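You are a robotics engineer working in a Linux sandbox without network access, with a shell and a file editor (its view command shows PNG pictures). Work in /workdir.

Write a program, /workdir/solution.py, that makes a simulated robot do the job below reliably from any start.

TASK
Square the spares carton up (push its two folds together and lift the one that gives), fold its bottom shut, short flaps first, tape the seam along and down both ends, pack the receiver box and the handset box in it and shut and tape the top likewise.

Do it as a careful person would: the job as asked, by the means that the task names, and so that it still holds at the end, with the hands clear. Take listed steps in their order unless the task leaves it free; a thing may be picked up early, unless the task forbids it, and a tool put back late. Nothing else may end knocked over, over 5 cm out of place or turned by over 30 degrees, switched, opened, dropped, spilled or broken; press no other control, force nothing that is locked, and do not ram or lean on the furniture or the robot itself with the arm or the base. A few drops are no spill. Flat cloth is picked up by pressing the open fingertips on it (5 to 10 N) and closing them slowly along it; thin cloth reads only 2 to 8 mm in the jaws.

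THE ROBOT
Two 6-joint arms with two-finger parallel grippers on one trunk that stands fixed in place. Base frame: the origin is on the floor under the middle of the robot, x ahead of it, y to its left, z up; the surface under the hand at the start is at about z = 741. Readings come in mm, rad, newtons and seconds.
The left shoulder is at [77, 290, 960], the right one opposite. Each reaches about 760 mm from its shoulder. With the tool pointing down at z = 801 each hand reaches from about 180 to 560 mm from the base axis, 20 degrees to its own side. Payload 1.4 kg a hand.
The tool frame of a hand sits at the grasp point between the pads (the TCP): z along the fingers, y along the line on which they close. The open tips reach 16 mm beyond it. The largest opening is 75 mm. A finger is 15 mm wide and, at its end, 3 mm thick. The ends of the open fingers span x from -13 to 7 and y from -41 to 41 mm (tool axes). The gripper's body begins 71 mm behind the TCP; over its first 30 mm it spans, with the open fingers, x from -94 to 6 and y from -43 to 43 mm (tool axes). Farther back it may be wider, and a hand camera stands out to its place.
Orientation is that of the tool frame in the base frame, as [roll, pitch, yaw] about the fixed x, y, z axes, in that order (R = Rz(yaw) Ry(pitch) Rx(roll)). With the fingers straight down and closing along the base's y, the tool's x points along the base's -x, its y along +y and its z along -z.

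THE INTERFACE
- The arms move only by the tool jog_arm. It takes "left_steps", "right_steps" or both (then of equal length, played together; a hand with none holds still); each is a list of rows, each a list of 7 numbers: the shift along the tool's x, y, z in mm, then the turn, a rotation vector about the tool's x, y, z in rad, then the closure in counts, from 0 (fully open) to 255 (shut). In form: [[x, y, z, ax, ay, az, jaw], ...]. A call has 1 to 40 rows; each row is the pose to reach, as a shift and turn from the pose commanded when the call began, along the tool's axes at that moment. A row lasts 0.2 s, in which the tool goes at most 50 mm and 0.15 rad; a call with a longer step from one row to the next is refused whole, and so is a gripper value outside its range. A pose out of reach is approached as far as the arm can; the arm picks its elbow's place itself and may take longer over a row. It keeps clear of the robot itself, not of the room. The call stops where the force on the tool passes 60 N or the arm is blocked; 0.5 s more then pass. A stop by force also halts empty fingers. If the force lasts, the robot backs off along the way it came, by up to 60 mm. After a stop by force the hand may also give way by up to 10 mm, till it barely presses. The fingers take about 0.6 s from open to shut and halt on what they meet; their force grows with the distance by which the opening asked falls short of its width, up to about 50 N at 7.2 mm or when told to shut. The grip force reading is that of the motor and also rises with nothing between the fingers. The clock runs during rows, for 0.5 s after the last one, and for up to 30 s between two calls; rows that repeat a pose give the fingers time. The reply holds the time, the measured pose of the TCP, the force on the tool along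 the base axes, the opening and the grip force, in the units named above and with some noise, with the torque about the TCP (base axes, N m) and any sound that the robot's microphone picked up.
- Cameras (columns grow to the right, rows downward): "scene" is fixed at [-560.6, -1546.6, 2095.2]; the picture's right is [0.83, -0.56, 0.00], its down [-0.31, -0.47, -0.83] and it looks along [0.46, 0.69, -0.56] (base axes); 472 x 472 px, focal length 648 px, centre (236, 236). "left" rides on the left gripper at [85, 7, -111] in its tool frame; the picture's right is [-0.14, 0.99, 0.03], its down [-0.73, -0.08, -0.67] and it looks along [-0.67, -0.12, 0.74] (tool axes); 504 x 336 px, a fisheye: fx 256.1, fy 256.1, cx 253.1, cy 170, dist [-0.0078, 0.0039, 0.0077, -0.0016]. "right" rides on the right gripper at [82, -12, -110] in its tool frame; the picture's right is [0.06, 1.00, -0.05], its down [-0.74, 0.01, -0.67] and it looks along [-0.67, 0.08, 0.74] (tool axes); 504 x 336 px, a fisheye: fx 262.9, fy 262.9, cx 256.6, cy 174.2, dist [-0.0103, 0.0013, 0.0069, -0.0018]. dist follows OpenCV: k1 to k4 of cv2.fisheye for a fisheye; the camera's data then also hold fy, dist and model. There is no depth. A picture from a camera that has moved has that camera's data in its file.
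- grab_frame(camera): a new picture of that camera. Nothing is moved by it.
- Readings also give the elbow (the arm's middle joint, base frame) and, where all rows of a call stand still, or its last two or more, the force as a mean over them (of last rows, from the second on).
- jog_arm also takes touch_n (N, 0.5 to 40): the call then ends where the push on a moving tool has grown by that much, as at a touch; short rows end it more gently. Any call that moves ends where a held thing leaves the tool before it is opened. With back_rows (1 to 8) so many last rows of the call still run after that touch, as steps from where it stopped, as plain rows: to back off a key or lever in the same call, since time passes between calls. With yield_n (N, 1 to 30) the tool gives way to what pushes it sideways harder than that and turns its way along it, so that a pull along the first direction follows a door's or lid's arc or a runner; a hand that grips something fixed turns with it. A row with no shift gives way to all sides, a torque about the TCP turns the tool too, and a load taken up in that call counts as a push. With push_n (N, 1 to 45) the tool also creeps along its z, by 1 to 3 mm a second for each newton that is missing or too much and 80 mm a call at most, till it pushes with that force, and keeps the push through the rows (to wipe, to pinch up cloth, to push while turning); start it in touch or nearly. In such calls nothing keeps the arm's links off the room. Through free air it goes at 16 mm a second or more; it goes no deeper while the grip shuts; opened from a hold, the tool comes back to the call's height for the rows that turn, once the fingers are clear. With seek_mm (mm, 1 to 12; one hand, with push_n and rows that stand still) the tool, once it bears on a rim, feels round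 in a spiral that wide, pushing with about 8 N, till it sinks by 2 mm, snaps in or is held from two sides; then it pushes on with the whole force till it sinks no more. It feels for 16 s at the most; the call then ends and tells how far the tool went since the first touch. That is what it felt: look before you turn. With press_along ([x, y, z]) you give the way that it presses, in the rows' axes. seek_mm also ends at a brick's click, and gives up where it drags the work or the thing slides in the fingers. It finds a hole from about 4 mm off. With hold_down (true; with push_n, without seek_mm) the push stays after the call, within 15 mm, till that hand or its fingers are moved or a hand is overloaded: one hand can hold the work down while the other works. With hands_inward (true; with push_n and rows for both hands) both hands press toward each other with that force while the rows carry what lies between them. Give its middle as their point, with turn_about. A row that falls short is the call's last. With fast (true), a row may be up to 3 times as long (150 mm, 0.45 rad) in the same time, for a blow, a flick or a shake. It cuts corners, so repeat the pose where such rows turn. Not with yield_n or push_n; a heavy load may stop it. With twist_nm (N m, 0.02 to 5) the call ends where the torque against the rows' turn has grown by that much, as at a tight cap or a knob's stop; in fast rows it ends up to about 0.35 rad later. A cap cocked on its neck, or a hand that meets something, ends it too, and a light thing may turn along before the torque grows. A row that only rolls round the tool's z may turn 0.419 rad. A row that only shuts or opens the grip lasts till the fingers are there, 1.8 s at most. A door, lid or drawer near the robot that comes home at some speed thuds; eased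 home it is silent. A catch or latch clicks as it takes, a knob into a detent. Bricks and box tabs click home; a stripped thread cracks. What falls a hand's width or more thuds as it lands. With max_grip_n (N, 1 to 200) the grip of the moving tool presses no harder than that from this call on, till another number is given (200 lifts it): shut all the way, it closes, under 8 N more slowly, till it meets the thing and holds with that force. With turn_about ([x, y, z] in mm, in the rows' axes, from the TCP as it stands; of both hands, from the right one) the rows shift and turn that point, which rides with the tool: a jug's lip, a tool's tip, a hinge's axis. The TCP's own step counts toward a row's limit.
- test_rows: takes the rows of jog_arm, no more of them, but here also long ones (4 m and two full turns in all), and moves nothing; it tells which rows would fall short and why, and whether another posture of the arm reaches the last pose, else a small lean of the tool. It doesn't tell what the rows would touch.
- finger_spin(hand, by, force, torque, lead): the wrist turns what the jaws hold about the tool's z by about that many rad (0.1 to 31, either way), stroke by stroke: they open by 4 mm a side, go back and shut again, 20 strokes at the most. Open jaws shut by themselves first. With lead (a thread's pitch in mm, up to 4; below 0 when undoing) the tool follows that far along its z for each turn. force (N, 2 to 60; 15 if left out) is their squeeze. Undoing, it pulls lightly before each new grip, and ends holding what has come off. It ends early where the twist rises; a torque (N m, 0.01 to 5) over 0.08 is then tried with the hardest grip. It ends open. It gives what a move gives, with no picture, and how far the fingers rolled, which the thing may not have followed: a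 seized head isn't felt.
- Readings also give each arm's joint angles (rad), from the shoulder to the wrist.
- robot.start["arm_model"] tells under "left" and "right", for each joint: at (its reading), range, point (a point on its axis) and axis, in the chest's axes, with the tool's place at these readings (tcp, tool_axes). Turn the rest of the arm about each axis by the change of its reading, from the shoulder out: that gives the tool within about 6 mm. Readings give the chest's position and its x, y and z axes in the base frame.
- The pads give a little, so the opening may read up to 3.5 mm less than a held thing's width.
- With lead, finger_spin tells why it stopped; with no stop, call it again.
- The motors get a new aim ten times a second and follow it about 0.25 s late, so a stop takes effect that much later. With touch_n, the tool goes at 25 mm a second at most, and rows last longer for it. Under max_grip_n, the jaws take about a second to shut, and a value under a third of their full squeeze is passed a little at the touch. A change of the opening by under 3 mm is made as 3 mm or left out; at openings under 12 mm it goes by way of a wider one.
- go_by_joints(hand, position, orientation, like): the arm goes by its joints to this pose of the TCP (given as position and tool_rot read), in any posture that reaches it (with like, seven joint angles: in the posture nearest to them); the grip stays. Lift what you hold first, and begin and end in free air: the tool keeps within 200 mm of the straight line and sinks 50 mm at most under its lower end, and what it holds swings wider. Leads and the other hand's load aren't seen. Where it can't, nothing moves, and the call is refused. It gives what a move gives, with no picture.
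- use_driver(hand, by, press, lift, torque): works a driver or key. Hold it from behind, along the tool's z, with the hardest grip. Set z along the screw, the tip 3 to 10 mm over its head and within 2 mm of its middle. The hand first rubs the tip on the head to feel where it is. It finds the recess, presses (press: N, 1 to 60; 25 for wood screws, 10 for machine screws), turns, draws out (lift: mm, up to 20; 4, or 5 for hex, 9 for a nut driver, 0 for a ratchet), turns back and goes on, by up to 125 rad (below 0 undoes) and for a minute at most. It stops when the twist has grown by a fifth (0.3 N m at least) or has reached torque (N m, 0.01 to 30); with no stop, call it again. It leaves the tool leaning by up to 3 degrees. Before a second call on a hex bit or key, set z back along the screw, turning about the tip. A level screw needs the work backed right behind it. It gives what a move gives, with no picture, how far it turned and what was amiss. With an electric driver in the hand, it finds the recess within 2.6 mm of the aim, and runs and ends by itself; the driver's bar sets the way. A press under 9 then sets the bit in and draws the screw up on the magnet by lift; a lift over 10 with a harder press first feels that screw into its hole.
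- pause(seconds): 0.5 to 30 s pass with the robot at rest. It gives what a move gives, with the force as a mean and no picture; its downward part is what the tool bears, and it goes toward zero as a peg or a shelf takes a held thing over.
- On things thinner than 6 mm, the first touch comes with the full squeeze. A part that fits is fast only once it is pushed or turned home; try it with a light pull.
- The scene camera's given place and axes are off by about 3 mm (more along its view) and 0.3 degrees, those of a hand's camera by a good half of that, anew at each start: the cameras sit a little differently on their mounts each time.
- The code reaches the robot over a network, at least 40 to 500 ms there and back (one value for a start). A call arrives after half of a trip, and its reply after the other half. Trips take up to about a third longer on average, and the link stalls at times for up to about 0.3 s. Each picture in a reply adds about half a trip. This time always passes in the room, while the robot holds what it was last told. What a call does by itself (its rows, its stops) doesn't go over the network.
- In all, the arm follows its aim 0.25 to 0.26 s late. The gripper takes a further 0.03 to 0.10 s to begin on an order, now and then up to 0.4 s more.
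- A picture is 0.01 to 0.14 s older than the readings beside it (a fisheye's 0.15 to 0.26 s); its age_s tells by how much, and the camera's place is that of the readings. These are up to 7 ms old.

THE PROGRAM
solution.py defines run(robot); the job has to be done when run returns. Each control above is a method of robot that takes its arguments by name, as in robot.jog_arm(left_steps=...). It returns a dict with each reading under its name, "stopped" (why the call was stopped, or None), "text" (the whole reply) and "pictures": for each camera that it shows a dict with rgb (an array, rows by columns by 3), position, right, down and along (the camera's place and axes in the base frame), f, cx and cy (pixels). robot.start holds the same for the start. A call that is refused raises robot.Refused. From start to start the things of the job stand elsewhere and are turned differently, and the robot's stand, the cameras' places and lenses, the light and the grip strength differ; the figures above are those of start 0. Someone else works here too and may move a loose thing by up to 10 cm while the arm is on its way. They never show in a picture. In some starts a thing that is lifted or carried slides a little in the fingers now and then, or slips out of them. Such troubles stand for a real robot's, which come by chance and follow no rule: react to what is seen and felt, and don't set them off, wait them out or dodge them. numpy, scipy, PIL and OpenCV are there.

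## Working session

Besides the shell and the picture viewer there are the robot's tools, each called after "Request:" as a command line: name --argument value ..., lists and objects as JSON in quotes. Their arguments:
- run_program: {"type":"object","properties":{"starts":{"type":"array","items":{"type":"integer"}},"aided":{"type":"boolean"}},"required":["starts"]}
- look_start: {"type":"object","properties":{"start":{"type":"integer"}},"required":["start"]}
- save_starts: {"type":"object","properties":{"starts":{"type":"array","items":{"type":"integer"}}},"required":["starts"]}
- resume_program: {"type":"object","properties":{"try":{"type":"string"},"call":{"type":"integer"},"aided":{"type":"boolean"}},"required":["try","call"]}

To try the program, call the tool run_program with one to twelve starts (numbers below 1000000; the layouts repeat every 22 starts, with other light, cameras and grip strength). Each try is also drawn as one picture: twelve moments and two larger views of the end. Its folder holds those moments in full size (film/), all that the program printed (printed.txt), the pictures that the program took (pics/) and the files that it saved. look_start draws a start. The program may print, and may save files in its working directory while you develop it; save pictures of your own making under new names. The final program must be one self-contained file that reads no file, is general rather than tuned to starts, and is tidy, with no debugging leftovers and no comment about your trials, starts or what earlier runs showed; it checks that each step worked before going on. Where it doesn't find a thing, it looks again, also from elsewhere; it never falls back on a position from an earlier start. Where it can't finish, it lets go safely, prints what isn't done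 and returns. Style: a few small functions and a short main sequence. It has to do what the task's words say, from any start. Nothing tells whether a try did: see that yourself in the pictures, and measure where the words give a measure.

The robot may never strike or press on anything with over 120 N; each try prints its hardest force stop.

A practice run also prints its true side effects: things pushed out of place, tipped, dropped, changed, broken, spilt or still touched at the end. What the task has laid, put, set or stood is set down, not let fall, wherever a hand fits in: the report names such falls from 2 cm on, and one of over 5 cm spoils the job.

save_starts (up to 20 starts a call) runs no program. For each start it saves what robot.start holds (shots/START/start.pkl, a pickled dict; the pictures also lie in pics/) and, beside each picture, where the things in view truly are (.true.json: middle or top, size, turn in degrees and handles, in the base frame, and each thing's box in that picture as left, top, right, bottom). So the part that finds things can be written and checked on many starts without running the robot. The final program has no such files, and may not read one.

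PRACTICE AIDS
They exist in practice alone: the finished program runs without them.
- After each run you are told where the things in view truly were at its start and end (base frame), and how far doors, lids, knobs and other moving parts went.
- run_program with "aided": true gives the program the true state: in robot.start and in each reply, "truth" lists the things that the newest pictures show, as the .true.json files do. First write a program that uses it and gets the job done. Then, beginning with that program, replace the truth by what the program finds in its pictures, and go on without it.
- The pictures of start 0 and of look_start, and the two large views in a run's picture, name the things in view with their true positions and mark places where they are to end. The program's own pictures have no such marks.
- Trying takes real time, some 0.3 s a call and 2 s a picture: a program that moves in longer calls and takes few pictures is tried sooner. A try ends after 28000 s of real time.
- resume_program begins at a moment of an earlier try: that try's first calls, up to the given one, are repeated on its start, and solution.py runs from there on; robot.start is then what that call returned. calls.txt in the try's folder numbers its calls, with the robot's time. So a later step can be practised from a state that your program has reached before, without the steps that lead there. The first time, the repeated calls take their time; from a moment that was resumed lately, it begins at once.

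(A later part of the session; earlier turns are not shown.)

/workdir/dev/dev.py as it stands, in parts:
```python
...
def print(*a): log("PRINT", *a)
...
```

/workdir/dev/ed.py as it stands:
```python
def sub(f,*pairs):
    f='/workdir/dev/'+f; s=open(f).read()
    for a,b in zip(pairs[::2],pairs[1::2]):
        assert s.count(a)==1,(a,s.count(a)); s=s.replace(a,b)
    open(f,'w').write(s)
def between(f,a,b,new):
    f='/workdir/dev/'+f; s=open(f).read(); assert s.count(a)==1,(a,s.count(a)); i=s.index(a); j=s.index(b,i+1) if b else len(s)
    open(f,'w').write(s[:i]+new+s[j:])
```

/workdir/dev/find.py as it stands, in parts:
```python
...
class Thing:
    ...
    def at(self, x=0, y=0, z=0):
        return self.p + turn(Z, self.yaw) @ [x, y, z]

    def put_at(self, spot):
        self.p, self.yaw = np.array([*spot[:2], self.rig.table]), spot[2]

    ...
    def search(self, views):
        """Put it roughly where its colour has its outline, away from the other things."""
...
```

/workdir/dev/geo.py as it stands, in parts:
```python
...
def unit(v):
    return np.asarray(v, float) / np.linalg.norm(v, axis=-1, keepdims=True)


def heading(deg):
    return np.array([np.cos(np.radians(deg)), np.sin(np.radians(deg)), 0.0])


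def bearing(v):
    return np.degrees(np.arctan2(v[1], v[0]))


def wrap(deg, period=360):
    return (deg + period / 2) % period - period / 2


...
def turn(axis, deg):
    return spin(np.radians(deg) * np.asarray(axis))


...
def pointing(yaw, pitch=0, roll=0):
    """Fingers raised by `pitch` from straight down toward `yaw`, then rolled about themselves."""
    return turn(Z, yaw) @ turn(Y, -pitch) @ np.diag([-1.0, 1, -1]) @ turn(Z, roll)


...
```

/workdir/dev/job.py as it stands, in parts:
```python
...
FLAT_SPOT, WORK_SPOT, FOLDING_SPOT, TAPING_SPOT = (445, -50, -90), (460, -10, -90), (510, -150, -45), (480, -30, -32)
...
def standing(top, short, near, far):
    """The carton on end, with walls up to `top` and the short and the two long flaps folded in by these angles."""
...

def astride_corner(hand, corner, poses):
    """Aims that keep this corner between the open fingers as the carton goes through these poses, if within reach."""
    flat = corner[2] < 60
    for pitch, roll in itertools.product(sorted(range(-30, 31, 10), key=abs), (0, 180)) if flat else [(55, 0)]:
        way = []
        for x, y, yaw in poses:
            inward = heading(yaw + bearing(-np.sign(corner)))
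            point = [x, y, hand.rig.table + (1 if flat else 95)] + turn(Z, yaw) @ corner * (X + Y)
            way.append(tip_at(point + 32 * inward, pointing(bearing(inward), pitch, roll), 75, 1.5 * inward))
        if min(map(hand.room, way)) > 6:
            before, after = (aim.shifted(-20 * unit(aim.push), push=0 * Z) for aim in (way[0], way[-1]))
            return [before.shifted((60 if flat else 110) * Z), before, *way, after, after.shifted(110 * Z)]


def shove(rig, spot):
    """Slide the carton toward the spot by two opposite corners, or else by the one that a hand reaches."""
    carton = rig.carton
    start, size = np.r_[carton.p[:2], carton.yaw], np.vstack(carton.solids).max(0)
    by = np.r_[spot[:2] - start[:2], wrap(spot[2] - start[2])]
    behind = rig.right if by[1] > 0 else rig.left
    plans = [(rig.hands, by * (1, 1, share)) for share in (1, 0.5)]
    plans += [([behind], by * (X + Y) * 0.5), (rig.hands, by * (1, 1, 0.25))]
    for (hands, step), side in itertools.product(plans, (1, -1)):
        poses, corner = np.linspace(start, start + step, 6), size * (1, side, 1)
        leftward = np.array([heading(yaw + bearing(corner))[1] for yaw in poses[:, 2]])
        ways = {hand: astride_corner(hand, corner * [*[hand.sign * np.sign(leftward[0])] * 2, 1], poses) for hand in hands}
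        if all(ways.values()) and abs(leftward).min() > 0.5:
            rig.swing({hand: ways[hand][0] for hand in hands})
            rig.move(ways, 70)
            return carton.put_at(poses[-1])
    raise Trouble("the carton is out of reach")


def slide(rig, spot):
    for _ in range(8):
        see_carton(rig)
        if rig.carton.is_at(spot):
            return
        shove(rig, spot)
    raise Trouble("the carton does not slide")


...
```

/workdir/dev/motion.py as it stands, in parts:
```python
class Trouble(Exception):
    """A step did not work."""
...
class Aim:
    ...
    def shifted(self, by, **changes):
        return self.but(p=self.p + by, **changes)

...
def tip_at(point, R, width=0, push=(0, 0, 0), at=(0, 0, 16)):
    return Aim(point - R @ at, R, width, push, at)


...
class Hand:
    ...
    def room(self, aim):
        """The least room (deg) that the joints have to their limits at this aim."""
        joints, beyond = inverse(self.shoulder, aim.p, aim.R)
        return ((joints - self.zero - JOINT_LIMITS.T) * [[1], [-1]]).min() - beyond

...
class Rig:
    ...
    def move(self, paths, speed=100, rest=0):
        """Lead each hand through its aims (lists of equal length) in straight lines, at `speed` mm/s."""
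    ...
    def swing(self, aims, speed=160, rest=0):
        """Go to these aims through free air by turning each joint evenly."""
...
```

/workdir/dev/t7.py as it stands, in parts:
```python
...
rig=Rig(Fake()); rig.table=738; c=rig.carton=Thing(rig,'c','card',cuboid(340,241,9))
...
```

```bash
cd /workdir; cat dev/dev.py dev/lib.py dev/t7.py dev/all.sh dev/go.sh dev/sum.sh dev/show.sh dev/m.py dev/dry.py dev/tapek.py dev/ed.py; ls; ls runs | tail -20
```

```text
# ---------------- dev only ----------------
import pickle, base64, builtins, traceback
np.set_printoptions(precision=1, suppress=True, linewidth=250)
_f = open('log.txt', 'w')
def log(*a): _f.write(' '.join(map(str, a)) + '\n'); _f.flush()
def _short(n): return n.replace('spares carton', 'c').replace(' flap', '').replace(' bottom', 'B').replace(' top', 'T').replace(' wall','W').replace('c ','').replace('front','f').replace('back','b').replace('left','l').replace('right','r')
def felt(self):
    joints = self.joints(self.aim)
    per_newton = np.transpose([give(self.shoulder, joints, self.aim.tip, axis) for axis in (X, Y, Z)])
    return self.aim.push + np.linalg.lstsq(per_newton, joints - self.joints_now(), rcond=None)[0]
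Hand.felt = felt
def print(*a): log("PRINT", *a)
class Spy:
    def __init__(s, robot, n=0):
        s.r, s.n, s.start, s.Refused, s.rig = robot, n, robot.start, robot.Refused, None
        s.T = {t['name']: t for t in robot.start.get('truth', [])}; s.states = {}; s.rec = []
    def __getattr__(s, name):
        def call(**kw):
            r = getattr(s.r, name)(**kw); s.n += 1
            s.T.update({t['name']: t for t in r.get('truth', [])})
            s.rec.append((s.n, name, {k: v for k, v in r.items() if k != 'pictures'}, {c: {k: v for k, v in p.items() if k != 'rgb'} for c, p in r.get('pictures', {}).items()}))
            who = [f.name for f in traceback.extract_stack()[:-1] if f.name not in ('play', 'move', 'swing', '__init__', '<listcomp>', 'look', 'grasp', 'stroke')][-1]
            o = [f'#{s.n} {who[:12]}', kw.get('camera', '%.0f' % r.get('time', 0))]
            if s.rig is not None:
                if 'left_position' in r:
                    s.rig.state = r
                    for h in (s.rig.left, s.rig.right):
                        if h.side + '_steps' in kw:
                            a = h.now(); o += [h.side[0].upper(), h.aim.tip.round(), 'e', (a.tip - h.aim.tip).round().astype(int), 'w%.0f' % h.width()] + (['f', h.felt().round().astype(int)] if abs(h.felt()).max() > 2 else [])
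                s.snap()
            ex = ' | '.join(l for l in r['text'].split('\n') if not l.startswith(('time:', 'left_', 'right_', 'chest ', 'right joints allow', 'left joints allow', 'taken')))
            if ex: o += ['TEXT', ex]
            if name != 'grab_frame': log(*o)
            t = sorted(f"{_short(t['name'])}={t['now']:.0f}" for t in r.get('truth', []) if 'now' in t and abs(t['now']) > 2 and not (abs(t['now'] - 90) < 1 and 'top' not in t['name']) and 'back wall' not in t['name'])
            t += [f"{t['name'][:3]}{[int(x) for x in t['centre']]}y{t.get('yaw',0):.0f}t{t.get('tilt','')}" for t in r.get('truth', []) if t['name'] in SHOW]
            if t and t != s.__dict__.get('_t'): log('        ', *t); s._t = t
            return r
        return call
    def snap(s):
        rig = s.rig; robot, state = rig.robot, rig.state
        rig.robot, rig.state = None, {k: v for k, v in state.items() if k not in ('pictures', 'truth', 'text')}
        s.states[s.n] = _dumps(rig); rig.robot, rig.state = robot, state
SHOW = ['spares carton']
import io
class _P(pickle.Pickler):
    def persistent_id(s, o):
        return o.__name__ if isinstance(o, type) and globals().get(o.__name__) is o and o.__module__ == __name__ else None
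class _U(pickle.Unpickler):
    def persistent_load(s, n): return globals()[n]
def _dumps(o):
    b = io.BytesIO(); _P(b).dump(o); return b.getvalue()
def keep(name, o): open(name + '.pk', 'wb').write(_dumps(o))
def run(robot):
    spy = Spy(robot, RESUME_N)
    try:
        if RESUME:
            rig = _U(io.BytesIO(base64.b64decode(RESUME))).load(); rig.robot = spy
        else:
            rig = Rig(spy)
        spy.rig = rig
        main(rig)
    except Exception:
        log(traceback.format_exc())
    if spy.rig is not None: spy.snap()
    pickle.dump(spy.states, open('states.pkl', 'wb')); pickle.dump(spy.rec, open('rec.pkl', 'wb'))
def true_carton(T):
    """centre of the walls' box and yaw from the truth"""
    W = [T.get('spares carton' + n) for n in (' left wall', ' right wall')]
    a, b = (np.array(w['centre']) for w in W); return (a + b) / 2, bearing(b - a)
def report(rig, thing):
    T = rig.robot.T
    try:
        if thing.name == 'carton': c, yaw = true_carton(T)
        else: t = T[thing.name.replace('tape', 'blue tape')]; c, yaw = t['centre'], t['yaw']
        log('   SEEN', thing.name, thing.p[:2], '%.1f' % thing.yaw, 'err', (thing.p - c)[:2], '%.1f' % wrap(thing.yaw - yaw, 180), 'clarity %.2f' % thing.clarity)
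    except (KeyError, TypeError): log('   SEEN', thing.name, thing.p[:2], '%.1f' % thing.yaw, 'clarity %.2f' % thing.clarity)
_locate = Thing.locate
def _loc(self, views, within=(30, 30, 15), shape=None, sizes=(), spread=()):
    if DRY:
        if shape: self.solids = shape(*sizes)
        return list(sizes)
    r = _locate(self, views, within, shape, sizes, spread); report(self.rig, self)
    if r: log('   SIZES', np.array(r))
    if len(views) < 5:
        I = []
        for v in views:
            im = v.rgb.copy()
            for s in placed(self.solids, *self.p, self.yaw):
                P = np.vstack([np.linspace(a, b, 12) for a in s for b in s])
                cv2.polylines(im, [cv2.convexHull(np.int32(v.pixels(P) * 16))], True, (255, 0, 0), 1, cv2.LINE_AA, 4)
            I.append(im)
        cv2.imwrite('fit_%03d.png' % self.rig.robot.n, np.hstack(I)[..., ::-1])
    return r
Thing.locate = _loc
DRY = False
_check = check
def check(holds, trouble):
    if not DRY: _check(holds, trouble)
def peek(rig, c='scene'): rig.robot.grab_frame(camera=c)
def tr(rig):
    if DRY or not rig.robot.T: return
    t = rig.robot.T['blue tape gun']; c = np.array(t['centre']); h = np.array(t['handles'][0]) - c; a = rig.right.now()
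    G = a.R @ HAND_ON_GUN.T; e = np.cross(unit(G @ [-94, -17, 0]), unit(h)); p = c + spin(e) @ G @ [142, -51, 0]
    t = rig.robot.T['spares carton']; C = turn(Z, t['yaw'])
    log('   ROLLER in carton', ((p - t['centre']) @ C - 70 * Y * (1 if t['centre'][2] > 825 else -1))[:2].round(), 'z %.0f' % (p[2] - t['centre'][2] - 53), 'in gun', ((p - a.p) @ G - ROLLER + GUN_GRIP).round())
TROUBLES = [2]
_let_go = let_go
def let_go(rig):
    log('WHERE', *[f'{f.name}:{f.line[:60]}' for f in traceback.extract_tb(__import__('sys').exc_info()[2]) if f.name not in ("check", "move", "play")][1:]); peek(rig)
    TROUBLES[0] -= 1
    if TROUBLES[0] < 0: raise RuntimeError('enough')
    _let_go(rig)
def job(rig, first=0):
    for name in list(JOB)[first:]:
        log('==', name); JOB[name](rig)
    peek(rig); log('DONE')
"""all parts as one module, for offline tests"""
import os,sys,pickle,glob,time
for _p in open('/workdir/dev/PARTS').read().split(): exec(compile(open('/workdir/dev/'+_p).read(),'/workdir/dev/'+_p,'exec'))
np.set_printoptions(precision=1,suppress=True,linewidth=220)
def save(f,rgb): cv2.imwrite(f,np.ascontiguousarray(rgb[...,::-1]))
def sheet(I,cols,f='/workdir/v/a.png'):
    I=[np.dstack([i]*3) if i.ndim==2 else i for i in I]; I=I+[0*I[0]]*(-len(I)%cols); save(f,np.vstack([np.hstack(I[i:i+cols]) for i in range(0,len(I),cols)]).astype(np.uint8))
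class _U(pickle.Unpickler):
    def persistent_load(s, n): return globals()[n]
def kept(f): return _U(open(glob.glob(f if f[0]=='/' else '/workdir/runs/'+f)[0],'rb')).load()
import io
def rundir(run): return sorted(glob.glob(f'/workdir/runs/{run}*'))[0]
def rig_at(run,n,_c={}):
    d=rundir(run)
    if d not in _c: _c[d]=pickle.load(open(d+'/states.pkl','rb'))
    return _U(io.BytesIO(_c[d][n])).load()
def views_of(run):
    """{call: View} with .T (truth so far) and .rig"""
    d=rundir(run); out={}; T={}; files={s:[f for f in sorted(glob.glob(f'{d}/pics/*_{s}.png'),key=lambda f:int(f.split('/')[-1].split('_')[0]))] for s in('left','right')}
    rec=pickle.load(open(d+'/rec.pkl','rb'))
    for s in files: k=sum(s in p for *_,p in rec); files[s]=files[s][len(files[s])-k:]
    for n,name,r,p in rec:
        T={**T,**{t['name']:t for t in r.get('truth',[])}}
        for s in files:
            if s in p:
                p[s]['rgb']=cv2.imread(files[s].pop(0))[...,::-1].copy(); rig=rig_at(run,n)
                rig.robot=type('F',(),dict(grab_frame=lambda self,camera:dict(pictures=p)))(); v=out[n]=View(getattr(rig,s)); v.T=T; rig.robot=None; v.rig=rig
    return out
def surveyed(run,n=None):
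    """calibrated survey views, truth, rig"""
    V=views_of(run); vs=list(V.values())[:2*len(SURVEY)]; rig=rig_at(run,n or list(V)[2*len(SURVEY)-1]+1)
    for v in vs: v.correct(getattr(rig,v.side))
    return vs,vs[-1].T,rig
"""shove plans on all layouts (+ random ones)"""
exec(open('/workdir/dev/lib.py').read())
from cam import start; from layouts import alltruth
from tapek import arm,plate,dist,POLE
class Fake: start=start(18)
rig=Rig(Fake()); rig.table=738; c=rig.carton=Thing(rig,'c','card',cuboid(340,241,9))
def see_carton(r): pass
def mv(ways,s):
    global last
    last=(list(ways),c.p.copy(),c.yaw,ways); o='+'.join(h.side[0]+'%.0f'%np.degrees(np.arccos(-w[2].R[2,2])) for h,w in ways.items())
    P={h:[arm(h.side,a.p,a.R,75)[0] for a in map(h.eased,w)] for h,w in ways.items()}
    if len(ways)==2: o+=' d%.0f'%min(dist(a,b) for a,b in zip(*P.values()))
    pl=min(plate(a) for p in P.values() for a in p)
    out.append(o+(' PLATE%.0f'%pl if pl<15 else ''))
rig.swing=lambda *a:None; rig.move=mv; _s=shove
def shove(rig,spot):
    _s(rig,spot); hs,p,yaw,ways=last
    if len(hs)==1:
        w=ways[hs[0]]; pin=w[2].tip+40*unit(w[2].push); d=(w[-3].tip-w[2].tip)/20
        for _ in range(20):
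            r=(pin-p)*(X+Y); om=np.cross(r,d)[2]/(115**2+r@r); p=p+d-om*np.cross(Z,r); yaw+=np.degrees(om); pin=pin+d
        c.put_at((*p[:2],yaw))
    out.append(str([int(v) for v in (*c.p[:2],wrap(c.yaw))]))
L=[(423,-109,179) if s==2 else (*(t['centre']+70*heading(t['yaw']))[:2],t['yaw']) for s in range(22) for t in [alltruth(s).get('spares carton')]]
g=np.random.default_rng(0); L+=[tuple(g.uniform([370,-330,-180],[540,-30,180])) for _ in range(60)]
for s,spot in enumerate(L):
    out=[]; c.put_at(spot)
    try: slide(rig,FLAT_SPOT); ok=1
    except Trouble as t: out.append('!!'+str(t)); ok=0
    if s<22 or not ok: print(s,[int(v) for v in spot],*[o for o in out if o!='[445, -50, -90]'][-7:])
out=[]; c.solids=standing(173,90,90,90); c.put_at(TAPING_SPOT); slide(rig,WORK_SPOT); print(out)
#!/bin/bash
# build the whole job with logging (no dry run)
cd /workdir; python3 dev/build.py ${1:-m_all.py} && python3 -m pyflakes solution.py 2>/dev/null | grep -i undefined; true
#!/bin/bash
# go.sh run call [dry tweaks]: build dev/m.py for a resume; spoil solution.py if the dry run fails
cd /workdir; python3 dev/build.py m.py $1 $2 || echo "fail (" > solution.py
O=$(python3 dev/dry.py "$@" 2>&1); if [ -n "$O" ]; then grep -E "line .* in|Trouble|Error" /tmp/dry/log.txt | tail -n 7; echo "$O" | tail -n 1; cp solution.py /tmp/dry/solution.py; echo "fail (" > solution.py; fi
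cat /tmp/dry/warn.txt
#!/bin/bash
# sum.sh [run]: outcome of each try of a run
cd /workdir; N=${1:-$(ls runs | tail -1 | cut -d_ -f1)}; date
for R in runs/${N}_*; do echo "--- $R $(grep '^#' $R/log.txt | tail -1 | cut -d' ' -f1-3)"; awk '/^#/{c=$1} /^(PRINT|WHERE|DONE|[A-Za-z]*Error)/{print c, $0} /TEXT/{t=$0; sub(/.*TEXT/,"",t); if (t !~ /^ heard: (rip|snap|, )*$/) print $1,$2,t}' $R/log.txt | cut -c1-260; done
#!/bin/bash
# show.sh run_prefix from to : log lines of these calls
cd /workdir; R=$(ls -d runs/$1* | head -1); awk -v a=$2 -v b=$3 '/^Traceback/{exit} /^#/{n=substr($1,2)+0} n>=a&&n<=b' $R/log.txt | sed 's/\. / /g; s/\.\]/]/g; s/  */ /g; s/\[ /[/g; s/, /,/g' | python3 -c "
import sys
old=set()
for l in sys.stdin:
    w=l.split()
    if l[0]==' ' and w and not w[0].isupper():
        n=[x for x in w if x not in old]; old=set(w)
        if n: print('   ',*n)
    else: print(l.rstrip()[:200])"
def main(rig):
    L,R,c=rig.left,rig.right,rig.carton
    rig.swing({L:posture(L,WATCH[0])})
    for pitch,width,force in ((25,0,5),(25,0,10),(10,0,5),(0,0,5),(0,60,5),(35,0,5)):
        log('TEST',pitch,width,force); p=c.at(z=FLAT); d=unit(np.subtract((*FLAT_SPOT[:2],0),c.p*(X+Y))+1e-3) if not c.is_at(FLAT_SPOT,20,181) else -Y
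        t=lambda s,up=0,f=0: tip_at(p+s*d+up*Z,pointing(35,pitch),width,-f*Z)
        rig.swing({R:t(0,40)}); rig.move({R:[t(0),t(0,0,force)]},60); rig.move({R:t(20,0,force)},60); rig.move({R:t(50,0,force)},60); rig.move({R:[t(50),t(50,60)]},60)
        see_carton(rig)
"""dry.py [run call]: run solution.py on a fake robot to catch unreachable poses"""
import sys,pickle,glob,os,numpy as np
sys.path.insert(0,'/workdir/dev'); os.makedirs('/tmp/dry',exist_ok=True); os.chdir('/tmp/dry')
T={}; last=None
if len(sys.argv)<3:
    from cam import start,truth
    last=start(18); T=truth(18)
else:
  d=glob.glob(f'/workdir/runs/{sys.argv[1]}*')[0]; n=int(sys.argv[2])
  for k,name,r,p in pickle.load(open(d+'/rec.pkl','rb')):
    if k<=n:
        T.update({t['name']:t for t in r.get('truth',[])})
        if 'left_position' in r: last=r
for a in sys.argv[3:]: exec(a)
last=dict(last,truth=list(T.values()),text='',stopped=None)
last["pictures"]=__import__("cam").start(18)["pictures"]
class Fake:
    start=last; Refused=RuntimeError
    def __getattr__(s,n): return lambda **k:last
g={'__name__':'sol'}; exec(compile(open('/workdir/solution.py').read(),'/workdir/solution.py','exec'),g); g["calibrate"]=lambda *a:None; g["DRY"]=True; H=g['Hand']; H.joints_now=lambda s:s.joints(s.aim); H.anchor=lambda s:None; H.width=lambda s:s.aim.width if hasattr(s,'aim') else 75
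import traceback; from tapek import arm,dist,plate,POLE,GUN
TR=[]; _play=g['Rig'].play
def play(s,tracks,**options):
    who=[f'{f.name}:{f.line[:50]}' for f in traceback.extract_stack() if f.name not in('play','move','swing')][-1]
    for i in range(0,len(next(iter(tracks.values()))),2): TR.append((who,[tracks[h][::-1][i] if h in tracks else h.aim for h in s.hands],s.table,s.right.weight>3))
    _play(s,tracks,**options)
_e=H.eased; EZ={}
def eased(s,a,room=4):
    b=_e(s,a,room); d=np.degrees(np.linalg.norm(g['rotvec'](a.R.T@b.R)))
    if d>1: who=s.side+[f' {f.name}:{f.line[:50]}' for f in traceback.extract_stack() if f.name not in('eased','move','swing')][-1]; EZ[who]=max(EZ.get(who,0),round(d))
    return b
H.eased=eased; g['Rig'].play=play; g["run"](Fake())
W={}
for who,(a,b),t,gun in TR:
    A,B=arm('left',a.p,a.R,round(a.width,-1))[0],arm('right',b.p,b.R,round(b.width,-1))[0]
    if gun: B=np.vstack([B,b.p+(GUN+g['ROLLER']-g['GUN_GRIP'])@g['HAND_ON_GUN']@b.R.T])
    AB=np.vstack([A,B])
    W[who]=np.minimum(W.get(who,999),[dist(A,B),plate(AB),dist(AB,POLE),AB[:,2].min()-(t or 741)+22])
with open('/tmp/dry/warn.txt','w') as f:
    for k,v in W.items():
        if v.min()<10: print('NEAR arms/plate/pole/table+22',v.round(),k,file=f)
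    for k,v in EZ.items(): print('EASED',v,k,file=f)
from coll import *
from gunk import gunR
from scipy.spatial import cKDTree
def tube(a,b,r,n=8):
    e=unit(b-a); p=unit(np.cross(e,[.1,.2,1])); q=np.cross(e,p)
    return np.array([c+r*(np.cos(t)*p+np.sin(t)*q) for c in np.linspace(a,b,n) for t in np.arange(8)*np.pi/4])
def arm(side,p,R,w):
    P,q,room=arm_points(side,p,R,w); L=links(SHOULDER[side],q)
    return np.vstack([P,tube(L[1][0],L[2][0],38),tube(L[2][0],L[2][0]+L[2][1]@[60,0,60],42,3)]),room
GUN=np.array([[x,34+y,z] for x in range(-295,-160,20) for y in(-11,11) for z in(-17,17)]+[[-106+54*np.cos(t),59.5+54*np.sin(t),z] for t in np.arange(16)*np.pi/8 for z in(-29,0,29)]+[[x,y,z] for x,y in((10,0),(0,-11),(-12,26),(-40,0),(-80,0),(-120,0),(-160,20)) for z in(-29,29)])
POLE=tube(np.array([0,0,900.]),np.array([0,0,1500.]),20,30)
def dist(A,B): return cKDTree(A).query(B)[0].min()
def score(c,d,tau,hu=-10,lean=28,pitch=25,v=False):
    D=heading(d); G=pointing(180,-tau); g=np.array([-192,34,-3.]); V=heading(d-90); o=[]
    for top in (915,835):
        C=np.r_[c,top]; R=turn(D,lean)@pointing(d+180,pitch); H,hr=arm('left',C-hu*D+50*V-R@[0,0,16],R,0)
        R=pointing(d+180,33); H1,hr1=arm('left',C+60*D-R@[0,0,16],R,36)
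        for i,(p,n) in enumerate([(C-135*D-45*Z,8),(C-114*D+22*Z,8),(C-20*D+12*Z,8),(C-20*D+12*Z,8),(C+40*D+12*Z,-25),(C+100*D+20*Z,-55),(C+125*D,-55),(C+114*D-45*Z,-55),(C+120*D-45*Z,-35)]):
            R=gunR(d,n); A,r=arm('right',p+R@g,R@G,22); A=np.vstack([A,p+GUN@R.T])
            o.append([r,min(hr,hr1),dist(A,H1 if i<3 else H),dist(A,POLE),plate(A)])
    if v: print(np.array(o))
    return np.min(o,0)
if __name__=='__main__':
    res=[]
    for tau in (10,20,30):
      for d in (130,140,150,160):
        for x in (430,470,510):
          for y in (-150,-100,-50,0,50):
            s=score((x,y),d,tau); res.append((min(s[0]*2,s[1]*2,*s[2:]),tau,d,x,y,s))
    res.sort(key=lambda r:-r[0])
    for r in res[:25]: print(*r[1:])
def sub(f,*pairs):
    f='/workdir/dev/'+f; s=open(f).read()
    for a,b in zip(pairs[::2],pairs[1::2]):
        assert s.count(a)==1,(a,s.count(a)); s=s.replace(a,b)
    open(f,'w').write(s)
def between(f,a,b,new):
    f='/workdir/dev/'+f; s=open(f).read(); assert s.count(a)==1,(a,s.count(a)); i=s.index(a); j=s.index(b,i+1) if b else len(s)
    open(f,'w').write(s[:i]+new+s[j:])
dev
pics
runs
shots
solution.py
start0
v
068_start18
069_start18
070_start18
071_start18
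072_start18
073_start18
074_start18
075_start18
076_start18
077_start18
078_start0
078_start14
078_start18
079_start0
079_start13
079_start14
079_start18
079_start2
079_start6
080_start2
```

```bash
cd /workdir/dev; python3 - <<'E'
from ed import *
sub('job.py','''    plans = [(rig.hands, by * (1, 1, share)) for share in (1, 0.5)]
    plans += [([behind], by * (X + Y) * 0.5), (rig.hands, by * (1, 1, 0.25))]
    for (hands, step), side in itertools.product(plans, (1, -1)):''','''    plans = [(rig.hands, [*by[:2], np.clip(by[2], -most, most)]) for most in (120, 80, 45, 15)]
    for (hands, step), side in itertools.product(plans + [([behind], by * (X + Y) / 2)], (1, -1)):''','abs(leftward).min() > 0.5','abs(leftward).min() > 0.4')
sub('t7.py',"if s<22 or not ok:","if s<22 and len(out)>2 or not ok:",
"out=[]; c.solids=standing(173,90,90,90); c.put_at(TAPING_SPOT); slide(rig,WORK_SPOT); print(out)","""c.solids=standing(173,90,90,90); print(np.vstack(c.solids).max(0))
for h in rig.hands:
  for side in (1,-1):
    for pitch in (35,45,55,65,75):
        o=[]
        for x,y,yaw in np.linspace(TAPING_SPOT,WORK_SPOT,4):
            corner=np.array([103,74*side,0])*-h.sign; inward=heading(yaw+bearing(-np.sign(corner)))
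            o.append(round(h.room(tip_at([x,y,738+95]+turn(Z,yaw)@corner+32*inward,pointing(bearing(inward),pitch),75))))
        print(h.side,side,pitch,o)""")
E
python3 t7.py
```

```text
2 [423, -109, 179] l0 [445, -50, -171] l0 [445, -50, -171] l0 [445, -50, -171] !!the carton does not slide
13 [487, -251, 25] r0 [501, -185, 4] l10+r30 d58 [445, -50, -40] l0+r0 d129
22 [478, -249, -165] l0 [445, -50, -172] l0 [445, -50, -172] l0 [445, -50, -172] !!the carton does not slide
23 [372, -86, 148] l0 [445, -50, 178] l0 [445, -50, 178] l0 [445, -50, 178] !!the carton does not slide
25 [528, -85, -179] l0 [445, -50, -178] l0 [445, -50, -178] l0 [445, -50, -178] !!the carton does not slide
26 [515, -319, 82] l0 [445, -50, 22] l0 [445, -50, 22] l0 [445, -50, 22] !!the carton does not slide
27 [399, -71, 14] r0 [433, -47, 20] l0 [437, -47, 19] l0 [439, -47, 18] !!the carton is out of reach
28 [420, -203, -169] l0 [445, -50, -168] l0 [445, -50, -168] l0 [445, -50, -168] !!the carton does not slide
29 [391, -128, 52] l0 [445, -50, 22] l0 [445, -50, 22] l0 [445, -50, 22] !!the carton does not slide
30 [474, -214, 178] l0 [445, -50, -171] l0 [445, -50, -171] l0 [445, -50, -171] !!the carton does not slide
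31 [536, -124, 54] l0 [445, -50, 24] l0 [445, -50, 24] l0 [445, -50, 24] !!the carton does not slide
34 [452, -63, 156] l0 [445, -50, -173] l0 [445, -50, -173] l0 [445, -50, -173] !!the carton does not slide
38 [384, -80, 103] l0 [445, -50, -176] l0 [445, -50, -176] l0 [445, -50, -176] !!the carton does not slide
41 [505, -260, -161] l0 [445, -50, -171] l0 [445, -50, -171] l0 [445, -50, -171] !!the carton does not slide
42 [438, -270, -147] l0 [445, -50, -171] l0 [445, -50, -171] l0 [445, -50, -171] !!the carton does not slide
43 [468, -240, 61] l0 [445, -50, 31] l0 [445, -50, 31] l0 [445, -50, 31] !!the carton does not slide
45 [387, -141, 153] l0 [445, -50, -176] l0 [445, -50, -176] l0 [445, -50, -176] !!the carton does not slide
47 [442, -143, 178] l0 [445, -50, -177] l0 [445, -50, -177] l0 [445, -50, -177] !!the carton does not slide
48 [531, -191, 92] l0 [445, -50, -177] l0 [445, -50, -177] l0 [445, -50, -177] !!the carton does not slide
49 [454, -171, 102] l0 [445, -50, 177] l0 [445, -50, 177] l0 [445, -50, 177] !!the carton does not slide
50 [440, -109, 76] l0 [445, -50, 31] l0 [445, -50, 31] l0 [445, -50, 31] !!the carton does not slide
51 [528, -295, 82] l0 [445, -50, 22] l0 [445, -50, 22] l0 [445, -50, 22] !!the carton does not slide
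52 [527, -39, -174] l0 [491, -33, -169] l0 [470, -33, -165] !!the carton is out of reach
53 [516, -35, 164] l0 [451, -38, -170] l0 [449, -40, -169] l0 [448, -42, -168] !!the carton does not slide
54 [395, -38, 140] l0 [445, -50, -174] l0 [445, -50, -174] l0 [445, -50, -174] !!the carton does not slide
57 [461, -197, 155] l0 [445, -50, -174] l0 [445, -50, -174] l0 [445, -50, -174] !!the carton does not slide
58 [376, -110, 41] l0 [445, -50, 26] l0 [445, -50, 26] l0 [445, -50, 26] !!the carton does not slide
59 [374, -114, -174] r0 [445, -53, 179] r0 [445, -52, 179] r0 [445, -52, 178] !!the carton does not slide
60 [498, -176, 154] l0 [445, -50, -175] l0 [445, -50, -175] l0 [445, -50, -175] !!the carton does not slide
62 [428, -200, 167] l0 [445, -50, -177] l0 [445, -50, -177] l0 [445, -50, -177] !!the carton does not slide
64 [520, -262, -135] l0 [445, -50, 179] l0 [445, -50, 179] l0 [445, -50, 179] !!the carton does not slide
67 [440, -84, 45] l0 [445, -50, 30] l0 [445, -50, 30] l0 [445, -50, 30] !!the carton does not slide
70 [439, -57, -164] r0 [445, -50, -164] r0 [445, -50, -164] r0 [445, -50, -164] !!the carton does not slide
71 [509, -205, 118] l0 [445, -50, 177] l0 [445, -50, 177] l0 [445, -50, 177] !!the carton does not slide
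73 [480, -247, 72] l0 [445, -50, 27] l0 [445, -50, 27] l0 [445, -50, 27] !!the carton does not slide
74 [530, -291, 131] l0 [445, -50, -174] l0 [445, -50, -174] l0 [445, -50, -174] !!the carton does not slide
76 [453, -37, 99] l0 [445, -50, 179] l0 [445, -50, 179] l0 [445, -50, 179] !!the carton does not slide
77 [422, -249, 130] l0 [445, -50, -169] l0 [445, -50, -169] l0 [445, -50, -169] !!the carton does not slide
80 [519, -86, 60] l0 [445, -50, 30] l0 [445, -50, 30] l0 [445, -50, 30] !!the carton does not slide
81 [532, -52, 89] l0 [445, -50, 29] l0 [445, -50, 29] l0 [445, -50, 29] !!the carton does not slide
[103.  74. 172.]
left 1 35 [49, 65, 55, 55]
left 1 45 [46, 56, 44, 43]
left 1 55 [36, 47, 33, 33]
left 1 65 [26, 39, 25, 24]
left 1 75 [17, 31, 10, 9]
left -1 35 [62, 41, 13, -47]
left -1 45 [53, 44, 7, -72]
left -1 55 [44, 34, -2, -100]
left -1 65 [36, 23, -27, -131]
left -1 75 [28, 13, -61, -161]
right 1 35 [-214, -169, -110, -43]
right 1 45 [-251, -205, -145, -70]
right 1 55 [-284, -239, -179, -99]
right 1 65 [-313, -271, -211, -129]
right 1 75 [-340, -301, -240, -159]
right -1 35 [18, 48, 64, 52]
right -1 45 [17, 46, 55, 41]
right -1 55 [12, 36, 47, 31]
right -1 65 [2, 25, 39, 22]
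right -1 75 [-29, 15, 33, 9]
```

```bash
cd /workdir/dev; python3 - <<'E'
from ed import *
between('job.py','def astride_corner','def slide','''def against(hand, place, poses):
    """Aims that keep the open fingers at this corner or side of the carton through these poses, if within reach."""
    size = np.vstack(hand.rig.carton.solids).max(0)
    flat, astride = size[2] < 60, 37 * place[:2].all() - 5
    for pitch, roll in itertools.product(sorted(range(-30, 31, 10), key=abs), (0, 180)) if flat else [(40, 0)]:
        way = []
        for x, y, yaw in poses:
            inward = heading(yaw + bearing(-place))
            point = [x, y, hand.rig.table + (1 if flat else 95)] + turn(Z, yaw) @ (size * place)
            way.append(tip_at(point + astride * inward, pointing(bearing(inward), pitch, roll), 75, 2 * inward))
        if all(hand.room(aim) > 6 and hand.sign * unit(aim.push)[1] < -0.45 for aim in way):
            before, after = (aim.shifted(-20 * unit(aim.push), push=0 * Z) for aim in (way[0], way[-1]))
            return [before.shifted((60 if flat else 110) * Z), before, *way, after, after.shifted(110 * Z)]


def shove(rig, spot):
    """Slide the carton toward the spot between both hands, or else ahead of the one that reaches it."""
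    carton = rig.carton
    start = np.r_[carton.p[:2], carton.yaw]
    by = np.r_[spot[:2] - start[:2], wrap(spot[2] - start[2])]
    plans = [(rig.hands, [*by[:2], np.clip(by[2], -most, most)]) for most in (120, 80, 45, 15)]
    plans.append(([rig.right if by[1] > 0 else rig.left], by * (X + Y) / 2))
    for (hands, step), place, end in itertools.product(plans, (X + Y, X - Y, Y), (1, -1)):
        ways = {hand: against(hand, end * hand.sign * place, np.linspace(start, start + step, 6)) for hand in hands}
        if all(ways.values()):
            rig.swing({hand: ways[hand][0] for hand in hands})
            rig.move(ways, 70)
            return carton.put_at(start + step)
    raise Trouble("the carton is out of reach")


''')
s=open('t7.py').read(); s=s[:s.index("c.solids=standing")]+'''
for spot in ((465,-15,-72),(450,0,-75),(440,10,-80)):
  for st in (TAPING_SPOT,(500,-40,-25),(460,-10,-42)):
    out=[]; c.solids=standing(173,90,90,90); c.put_at(st)
    try: slide(rig,spot)
    except Trouble as t: out.append(str(t))
    print(spot,st,out)
for yaw in (-60,-70,-80,-90):
    c.put_at((455,0,yaw)); print(yaw,[round(h.room(tip_at(c.at(0,-52,140+up)-(104+gap)*h.sign*heading(yaw),pointing(yaw+90-80*h.sign,78,-h.sign*55)))) for h in rig.hands for gap,up in((80,130),(30,0),(0,0))])
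'''
s=s.replace("o='+'.join","o='CS'[int(len(ways)==2 and np.linalg.norm(np.subtract(*[w[2].tip for w in ways.values()]))<300)]+'+'.join"); open('t7.py','w').write(s)
E
python3 t7.py
```

```text
2 [423, -109, 179] Sl0+r0 d34 [445, -50, -136] Cl0+r0 d113
13 [487, -251, 25] Sl20+r30 d8 [445, -50, -20] Cl0+r0 d124
(465, -15, -72) (480, -30, -32) ['Sl40+r40 d147', '[465, -15, -72]']
(465, -15, -72) (500, -40, -25) ['Cr40', '[484, -28, -28]', 'Sl40+r40 d147', '[465, -15, -72]']
(465, -15, -72) (460, -10, -42) ['Sl40+r40 d147', '[465, -15, -72]']
(450, 0, -75) (480, -30, -32) ['Sl40+r40 d147', '[450, 0, -75]']
(450, 0, -75) (500, -40, -25) ['Cr40', '[477, -21, -29]', 'Sl40+r40 d147', '[450, 0, -75]']
(450, 0, -75) (460, -10, -42) ['Sl40+r40 d147', '[450, 0, -75]']
(440, 10, -80) (480, -30, -32) ['Sl40+r40 d147', '[440, 10, -47]', 'Sl40+r40 d147', '[440, 10, -62]', 'Cl40', '[440, 10, -62]', 'Cl40', '[440, 10, -62]', 'Cl40', '[440, 10, -62]', 'Cl40', '[440, 10, -62]', 'Cl40', '[440, 10, -62]', 'Cl40', '[440, 10, -62]', 'the carton does not slide']
(440, 10, -80) (500, -40, -25) ['Cr40', '[473, -16, -30]', 'Sl40+r40 d147', '[440, 10, -75]']
(440, 10, -80) (460, -10, -42) ['Sl40+r40 d147', '[440, 10, -57]', 'Sl40+r40 d147', '[440, 10, -72]']
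-60 [17, 5, 8, -148, -84, -63]
-70 [25, 17, 19, -82, -15, 1]
-80 [14, 22, 26, -20, 10, 10]
-90 [10, 13, 16, 10, 13, 16]
```

```bash
cd /workdir/dev; python3 - <<'E'
from ed import *
sub('job.py','''    flat, astride = size[2] < 60, 37 * place[:2].all() - 5
    for pitch, roll in itertools.product(sorted(range(-30, 31, 10), key=abs), (0, 180)) if flat else [(40, 0)]:''','''    flat = size[2] < 60
    astride, pitches = (32, (0, 10, -10, 20, -20, 30, -30)) if place[:2].all() else (-5, (10, 20, 0))
    for pitch, roll in itertools.product(pitches, (0, 180)) if flat else [(40, 0)]:''','(X + Y, X - Y, Y), (1, -1)','(X + Y, X - Y, Y, X), (1, -1)')
sub('t7.py','((465,-15,-72),(450,0,-75),(440,10,-80))','(WORK_SPOT,)',"if s<22 and len(out)>2 or not ok:","if s<22 and len(out)>2 or not ok or any(' d' in o and int(o.split(' d')[1].split()[0])<25 or 'PLATE' in o for o in out):")
E
python3 t7.py | grep -v '^-'
```

```text
2 [423, -109, 179] Sl10+r0 d62 [445, -50, -136] Cl0+r0 d113
4 [369, -172, -82] Cl0+r0 d111 PLATE12
13 [487, -251, 25] Sl20+r0 d90 [445, -50, 10] Cl0+r30 d84 [445, -50, -35] Cl0+r0 d129
27 [399, -71, 14] Cl0+r20 d76 PLATE-14 [445, -50, -30] Cl0+r0 d129
30 [474, -214, 178] Cl10+r30 d78 PLATE14 [445, -50, -166] Sl10+r10 d88 [445, -50, -151] Cl0+r30 d41
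(460, -10, -90) (480, -30, -32) ['Sl40+r40 d147', '[460, -10, -47]', 'Sl40+r40 d147', '[460, -10, -62]', 'Cl40', '[460, -10, -62]', 'Cl40', '[460, -10, -62]', 'Cl40', '[460, -10, -62]', 'Cl40', '[460, -10, -62]', 'Cl40', '[460, -10, -62]', 'Cl40', '[460, -10, -62]', 'the carton does not slide']
(460, -10, -90) (500, -40, -25) ['Cr40', '[482, -26, -28]', 'Sl40+r40 d147', '[460, -10, -73]', 'Sl40+r40 d175', '[460, -10, -90]']
(460, -10, -90) (460, -10, -42) ['Sl40+r40 d147', '[460, -10, -57]', 'Sl40+r40 d147', '[460, -10, -72]', 'Sl40+r40 d175', '[460, -10, -90]']
```

```bash
cd /workdir/dev; python3 - <<'E'
from ed import *
between('job.py','def against','def shove','''def against(hand, place, poses):
    """Aims that keep the open fingers at this corner or side of the carton through these poses, if within reach."""
    size, corner = np.vstack(hand.rig.carton.solids).max(0), place[:2].all()
    for pitch, roll in itertools.product((20, 10, 30, 0, -10, -20) if corner else (20, 10, 0), (0, 180)):
        way = []
        for x, y, yaw in poses:
            inward = heading(yaw + bearing(-place))
            point = [x, y, hand.rig.table + max(2, size[2] - 45)] + turn(Z, yaw) @ (size * place)
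            way.append(tip_at(point + (28 if corner else -7) * inward, pointing(bearing(inward), pitch, roll), 75, 2 * inward))
        if all(hand.room(aim) > 6 and hand.sign * unit(aim.push)[1] < -0.45 for aim in way):
            before, after = (aim.shifted(-22 * unit(aim.push), push=0 * Z) for aim in (way[0], way[-1]))
            return [before.shifted(80 * Z), before, *way, after, after.shifted(80 * Z)]


''')
E
python3 t7.py | grep -v '^-'
```

```text
2 [423, -109, 179] Sl20+r0 d100 [445, -50, -136] Cl20+r0 d189
4 [369, -172, -82] Cl20+r0 d174 PLATE-17
5 [534, -321, -98] Cr20 [522, -131, -165] Sl20+r20 d135 [445, -50, -150] Cl20+r20 d247 [445, -50, -105] Cl20+r0 d189
13 [487, -251, 25] Sl20+r0 d93 [445, -50, 10] Sl20+r20 d135 [445, -50, -35] Cl10+r20 d215
27 [399, -71, 14] Cl20+r20 d120 PLATE-21 [445, -50, -30] Cl10+r20 d210
(460, -10, -90) (480, -30, -32) ['Sl0+r20 d25', '[460, -10, -90]']
(460, -10, -90) (500, -40, -25) ['Cr20', '[482, -26, -28]', 'Cr20', '[472, -18, -31]', 'Sl0+r20 d25', '[460, -10, -90]']
(460, -10, -90) (460, -10, -42) ['Sl0+r20 d38', '[460, -10, -90]']
```

```bash
cd /workdir/dev; python3 - <<'E'
from ed import *
sub('job.py','''    for pitch, roll in itertools.product((20, 10, 30, 0, -10, -20) if corner else (20, 10, 0), (0, 180)):''','''    pitches = (35, 20, 10) if size[2] > 60 else (0, 10, -10, 20, -20, 30, -30) if corner else (20, 10, 0)
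    for pitch, roll in itertools.product(pitches, (0, 180)):''')
E
python3 t7.py | grep -v '^-'
```

```text
2 [423, -109, 179] Sl20+r0 d100 [445, -50, -136] Cl0+r0 d120
4 [369, -172, -82] Cl0+r0 d119 PLATE7
13 [487, -251, 25] Sl20+r0 d93 [445, -50, 10] Cl0+r30 d87 [445, -50, -35] Cl0+r0 d137
27 [399, -71, 14] Cl0+r20 d75 PLATE-19 [445, -50, -30] Cl0+r0 d137
30 [474, -214, 178] Cl10+r30 d70 PLATE9 [445, -50, -166] Sl20+r20 d135 [445, -50, -151] Cl0+r30 d49
(460, -10, -90) (480, -30, -32) ['Sl10+r35 d88', '[460, -10, -77]', 'Sl35+r35 d159', '[460, -10, -90]']
(460, -10, -90) (500, -40, -25) ['Cr35', '[482, -26, -28]', 'Cr35', '[472, -18, -31]', 'Sl10+r35 d88', '[460, -10, -76]', 'Sl35+r35 d159', '[460, -10, -90]']
(460, -10, -90) (460, -10, -42) ['Sl35+r35 d135', '[460, -10, -57]', 'Sl20+r35 d105', '[460, -10, -72]', 'Sl35+r35 d159', '[460, -10, -90]']
```

```bash
cd /workdir/dev; cat t6.py; python3 t6.py | cut -c1-200
```

```text
"""reach check of make_room / tidy_up on all layouts, from the truth"""
exec(open('/workdir/dev/lib.py').read())
from cam import start; from layouts import alltruth as truth
from tapek import arm,plate,dist,POLE
Hand.joints_now=lambda s:s.joints(s.aim); Hand.width=lambda s:75; View=lambda h:None
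Thing.locate=lambda s,*a:[]; _c=check
def check(h,t):
    if 'reach' in t or 'room' in t: _c(h,t)
def attempt(rig,step,*a):
    global cur
    cur=step.__name__
    try: step(rig,*a)
    except Trouble as t: out.append(f'\n    !!{cur}: {t}')
def find_things(rig):
    rig.table=T['handset box']['foot_top_z'][0]
    rig.things = rig.carton, rig.gun, *rig.boxes = [Thing(rig, "carton", "card", cuboid(340, 241, 9)),Thing(rig, "tape gun", "blue", HANDLE_AND_HUB, ROLL_AND_NOSE, GUN_GRIP, 200, 4),Thing(rig, "rbox", "box", cuboid(126, 52, 34)), Thing(rig, "hbox", "box", cuboid(126, 52, 34))]
    T.setdefault('blue tape gun',dict(centre=(490,-550),yaw=56))
    for t,n in zip(rig.things,('spares carton','blue tape gun','receiver box','handset box')): t.put_at((*T[n]['centre'][:2],T[n]['yaw'])); t.home=(*t.p[:2],t.yaw)
    rig.carton.p=rig.carton.at(70); rig.top=(BENCH[...,0]>300)&(BENCH[...,1]<500)&(BENCH[...,0]<750)
    out.extend(str([int(v) for v in (*t.p[:2],t.yaw)]) for t in rig.things)
_g=grips
def grips(h,t,s):
    r=_g(h,t,s); o=f'{t.name[0]}:'+'/'.join('%.0f'%np.degrees(np.arccos(-a.R[2,2])) for a in r)
    if out[-1]!=o: out.append(o)
    return r
for s in map(int,sys.argv[1:]) if sys.argv[1:] else range(22):
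    T=truth(s); last=dict(start(s),text='',stopped=None); out=[]
    class Fake:
        start=last
        def __getattr__(s,n): return lambda **k:last
    rig=Rig(Fake())
    try: make_room(rig); tidy_up(rig)
    except KeyError as e: out.append(f'missing {e}')
    print(s,*out)
0 [507, -140, -50] [470, -513, 56] [378, 126, 130] [335, 259, -109] h:0/0 r:0/0 t:10/10
1 [478, -117, -137] [490, -550, 56] [657, 108, 4] [475, 170, 89] h:0/0 r:40/40
2 missing 'spares carton'
3 [482, -315, -101] [490, -550, 56] [484, -4, -72] [613, 5, 144] h:40/40 r:10/10
4 [369, -172, -82] [540, -496, 19] [351, 235, -173] [502, 103, 174] r:0/0 h:0/0 t:10/10
5 [534, -321, -98] [490, -550, 56] [484, -12, 19] [663, 89, -134] h:25/0 r:10/0
6 [489, -326, -92] [490, -550, 56] [612, -33, 74] [620, 138, 0] h:30/30 r:30/0
7 [385, -146, -94] [490, -550, 56] [427, 192, -82] [577, 160, -27] r:0/0 h:20/20
8 [453, -273, -98] [490, -550, 56] [382, 45, 90] [602, -14, -68] r:0/0 h:40/40
9 [475, -150, -69] [591, -473, -16] [386, 134, -41] [598, 100, 53] r:0/0 h:10/0 t:10/10
10 [494, -261, -87] [490, -550, 56] [450, 197, -121] [440, 0, -95] r:0/0 h:0/0
11 [475, -200, -122] [490, -550, 56] [459, 185, -13] [582, 79, 7] r:0/0 h:21/20
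12 [498, -160, -111] [490, -550, 56] [343, 121, 98] [472, 122, 85] h:0/0 r:0/0
13 [487, -251, 25] [443, -619, 30] [518, -39, 68] [356, -39, -100] r:10/0 h:0/0 t:10/10
14 [403, -144, -108] [472, -540, 44] [475, 101, -59] [638, 96, -160] r:0/0 h:40/40 t:10/10
15 [465, -252, -76] [490, -550, 56] [375, 235, 150] [457, 122, 174] r:0/0 h:0/0
16 [440, -144, -26] [580, -513, 46] [277, 82, 80] [429, 195, -11] h:0/0 r:0/0 t:11/10 t:10/11
17 [430, -171, -122] [490, -550, 56] [656, 91, 177] [401, 180, 81] h:0/0 r:40/40
18 [404, -156, -86] [490, -550, 56] [541, 118, 78] [370, 162, 178] h:0/0 r:0/0
19 [449, -50, -74] [503, -358, 2] [424, 266, -47] [661, 218, 143] r:0/0 h:40/40 t:10/10
20 [507, -176, -78] [490, -550, 56] [354, 100, -170] [568, 137, -28] h:20/20 r:0/0
21 [475, -223, -85] [490, -550, 56] [401, 78, -115] [555, 38, 174] r:0/0 h:20/20
```

```bash
cd /workdir; for s in 0 13 14 18; do echo "-- $s"; grep -B3 ROLLER runs/079_start$s/log.txt | grep -E "^#|ROLLER" | python3 -c "
import sys,re,numpy as np
o=[]
for l in sys.stdin:
    if l[0]=='#':
        m=re.search(r'R \[[^\]]*\] e \[([^\]]*)\]',l); n=l.split()[0]
        if m: e=np.array(m.group(1).split(),float)
    else:
        a=re.findall(r'\[([^\]]*)\]',l); c=np.array(a[0].split(),float); g=np.array(a[1].split(),float)
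        o.append('%s u%d v%d ev%d g%s'%(n,c[0],c[1],e@[.53,.85,0],','.join('%d'%x for x in g)))
print(' | '.join(o))"; done; cat dev/coll.py | head -24
```

```text
-- 0
#207 u119 v-4 ev0 g2,0,4 | #209 u92 v1 ev3 g0,-3,4 | #210 u39 v1 ev2 g2,0,3 | #212 u-82 v-2 ev-3 g2,0,1 | #215 u-111 v7 ev3 g1,1,-2 | #216 u-115 v5 ev2 g0,-1,-1 | #366 u118 v0 ev0 g0,1,-1 | #368 u95 v3 ev2 g0,0,-1 | #369 u36 v2 ev1 g1,0,-1 | #371 u-82 v-6 ev-4 g2,0,-2 | #374 u-114 v3 ev0 g0,0,-6 | #375 u-116 v0 ev-1 g1,-1,-6
-- 13
#262 u122 v68 ev-3 g0,-4,-72 | #347 u118 v1 ev-1 g-1,-4,-1 | #349 u100 v5 ev2 g-1,-4,-1 | #350 u46 v6 ev4 g1,-2,0 | #352 u-75 v-1 ev-4 g-1,-2,2 | #355 u-113 v11 ev6 g-1,-3,0 | #356 u-115 v12 ev0 g-1,-2,-2 | #506 u120 v-1 ev0 g-2,-1,2 | #508 u95 v-3 ev0 g-3,-2,3 | #509 u38 v-4 ev0 g-2,-2,3 | #511 u-85 v-13 ev-4 g-3,-3,4 | #514 u-113 v-5 ev2 g-3,-2,2 | #515 u-114 v-8 ev0 g-2,-1,2
-- 14
#192 u117 v4 ev-2 g1,-8,0 | #194 u93 v9 ev2 g1,-8,-1 | #195 u37 v12 ev5 g1,-8,-4 | #197 u-77 v9 ev-2 g-1,-3,-16
-- 18
#197 u115 v-3 ev0 g0,0,3 | #199 u93 v1 ev5 g0,-1,4 | #200 u40 v0 ev3 g1,3,5 | #202 u-81 v-5 ev-1 g4,1,7 | #205 u-115 v4 ev4 g3,0,5 | #206 u-120 v0 ev0 g2,-2,4
from geo import *
np.set_printoptions(precision=1,suppress=True,linewidth=220)
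def seg(a,b,n=6): return np.linspace(a,b,n)
def hand_points(w):
    P=[]
    front=[(7,16,3),(11,0,5),(14,-15,8),(20,-40,18),(20,-62,23)]
    back=[(-7,16,3),(-15,0,5),(-25,-15,7),(-46,-46,12),(-68,-58,16),(-92,-62,20)]
    for s in(1,-1):
        for e in(front,back):
            for a,b in zip(e,e[1:]):
                for k in(0,1): P+=list(seg([a[0],s*(w/2+k*a[2]),a[1]],[b[0],s*(w/2+k*b[2]),b[1]],4))
    for z in(-71,-101):
        for y in(-43,0,43): P+=list(seg([-94,y,z],[6,y,z],5))
    for z in(-125,-150,-175,-195):
        for a in range(0,360,45): P.append(np.array([-44,0,z])+31*heading(a))
    P+=list(seg([-10,0,-122],[85,0,-122],6))
    for y in(-27,0,27): P+=[[104,y,-120],[87,y,-101],[87,y,-139],[69,y,-120]]
    return np.array(P,float)
_H={}
def arm_points(side,p,R,w=0):
    q,room=inverse(SHOULDER[side],p,R); room=((q-JOINT_LIMITS.T)*[[1],[-1]]).min()-room; L=links(SHOULDER[side],q)
    if w not in _H: _H[w]=hand_points(w)
    P=[p+_H[w]@R.T]
    o,M=L[3]
```

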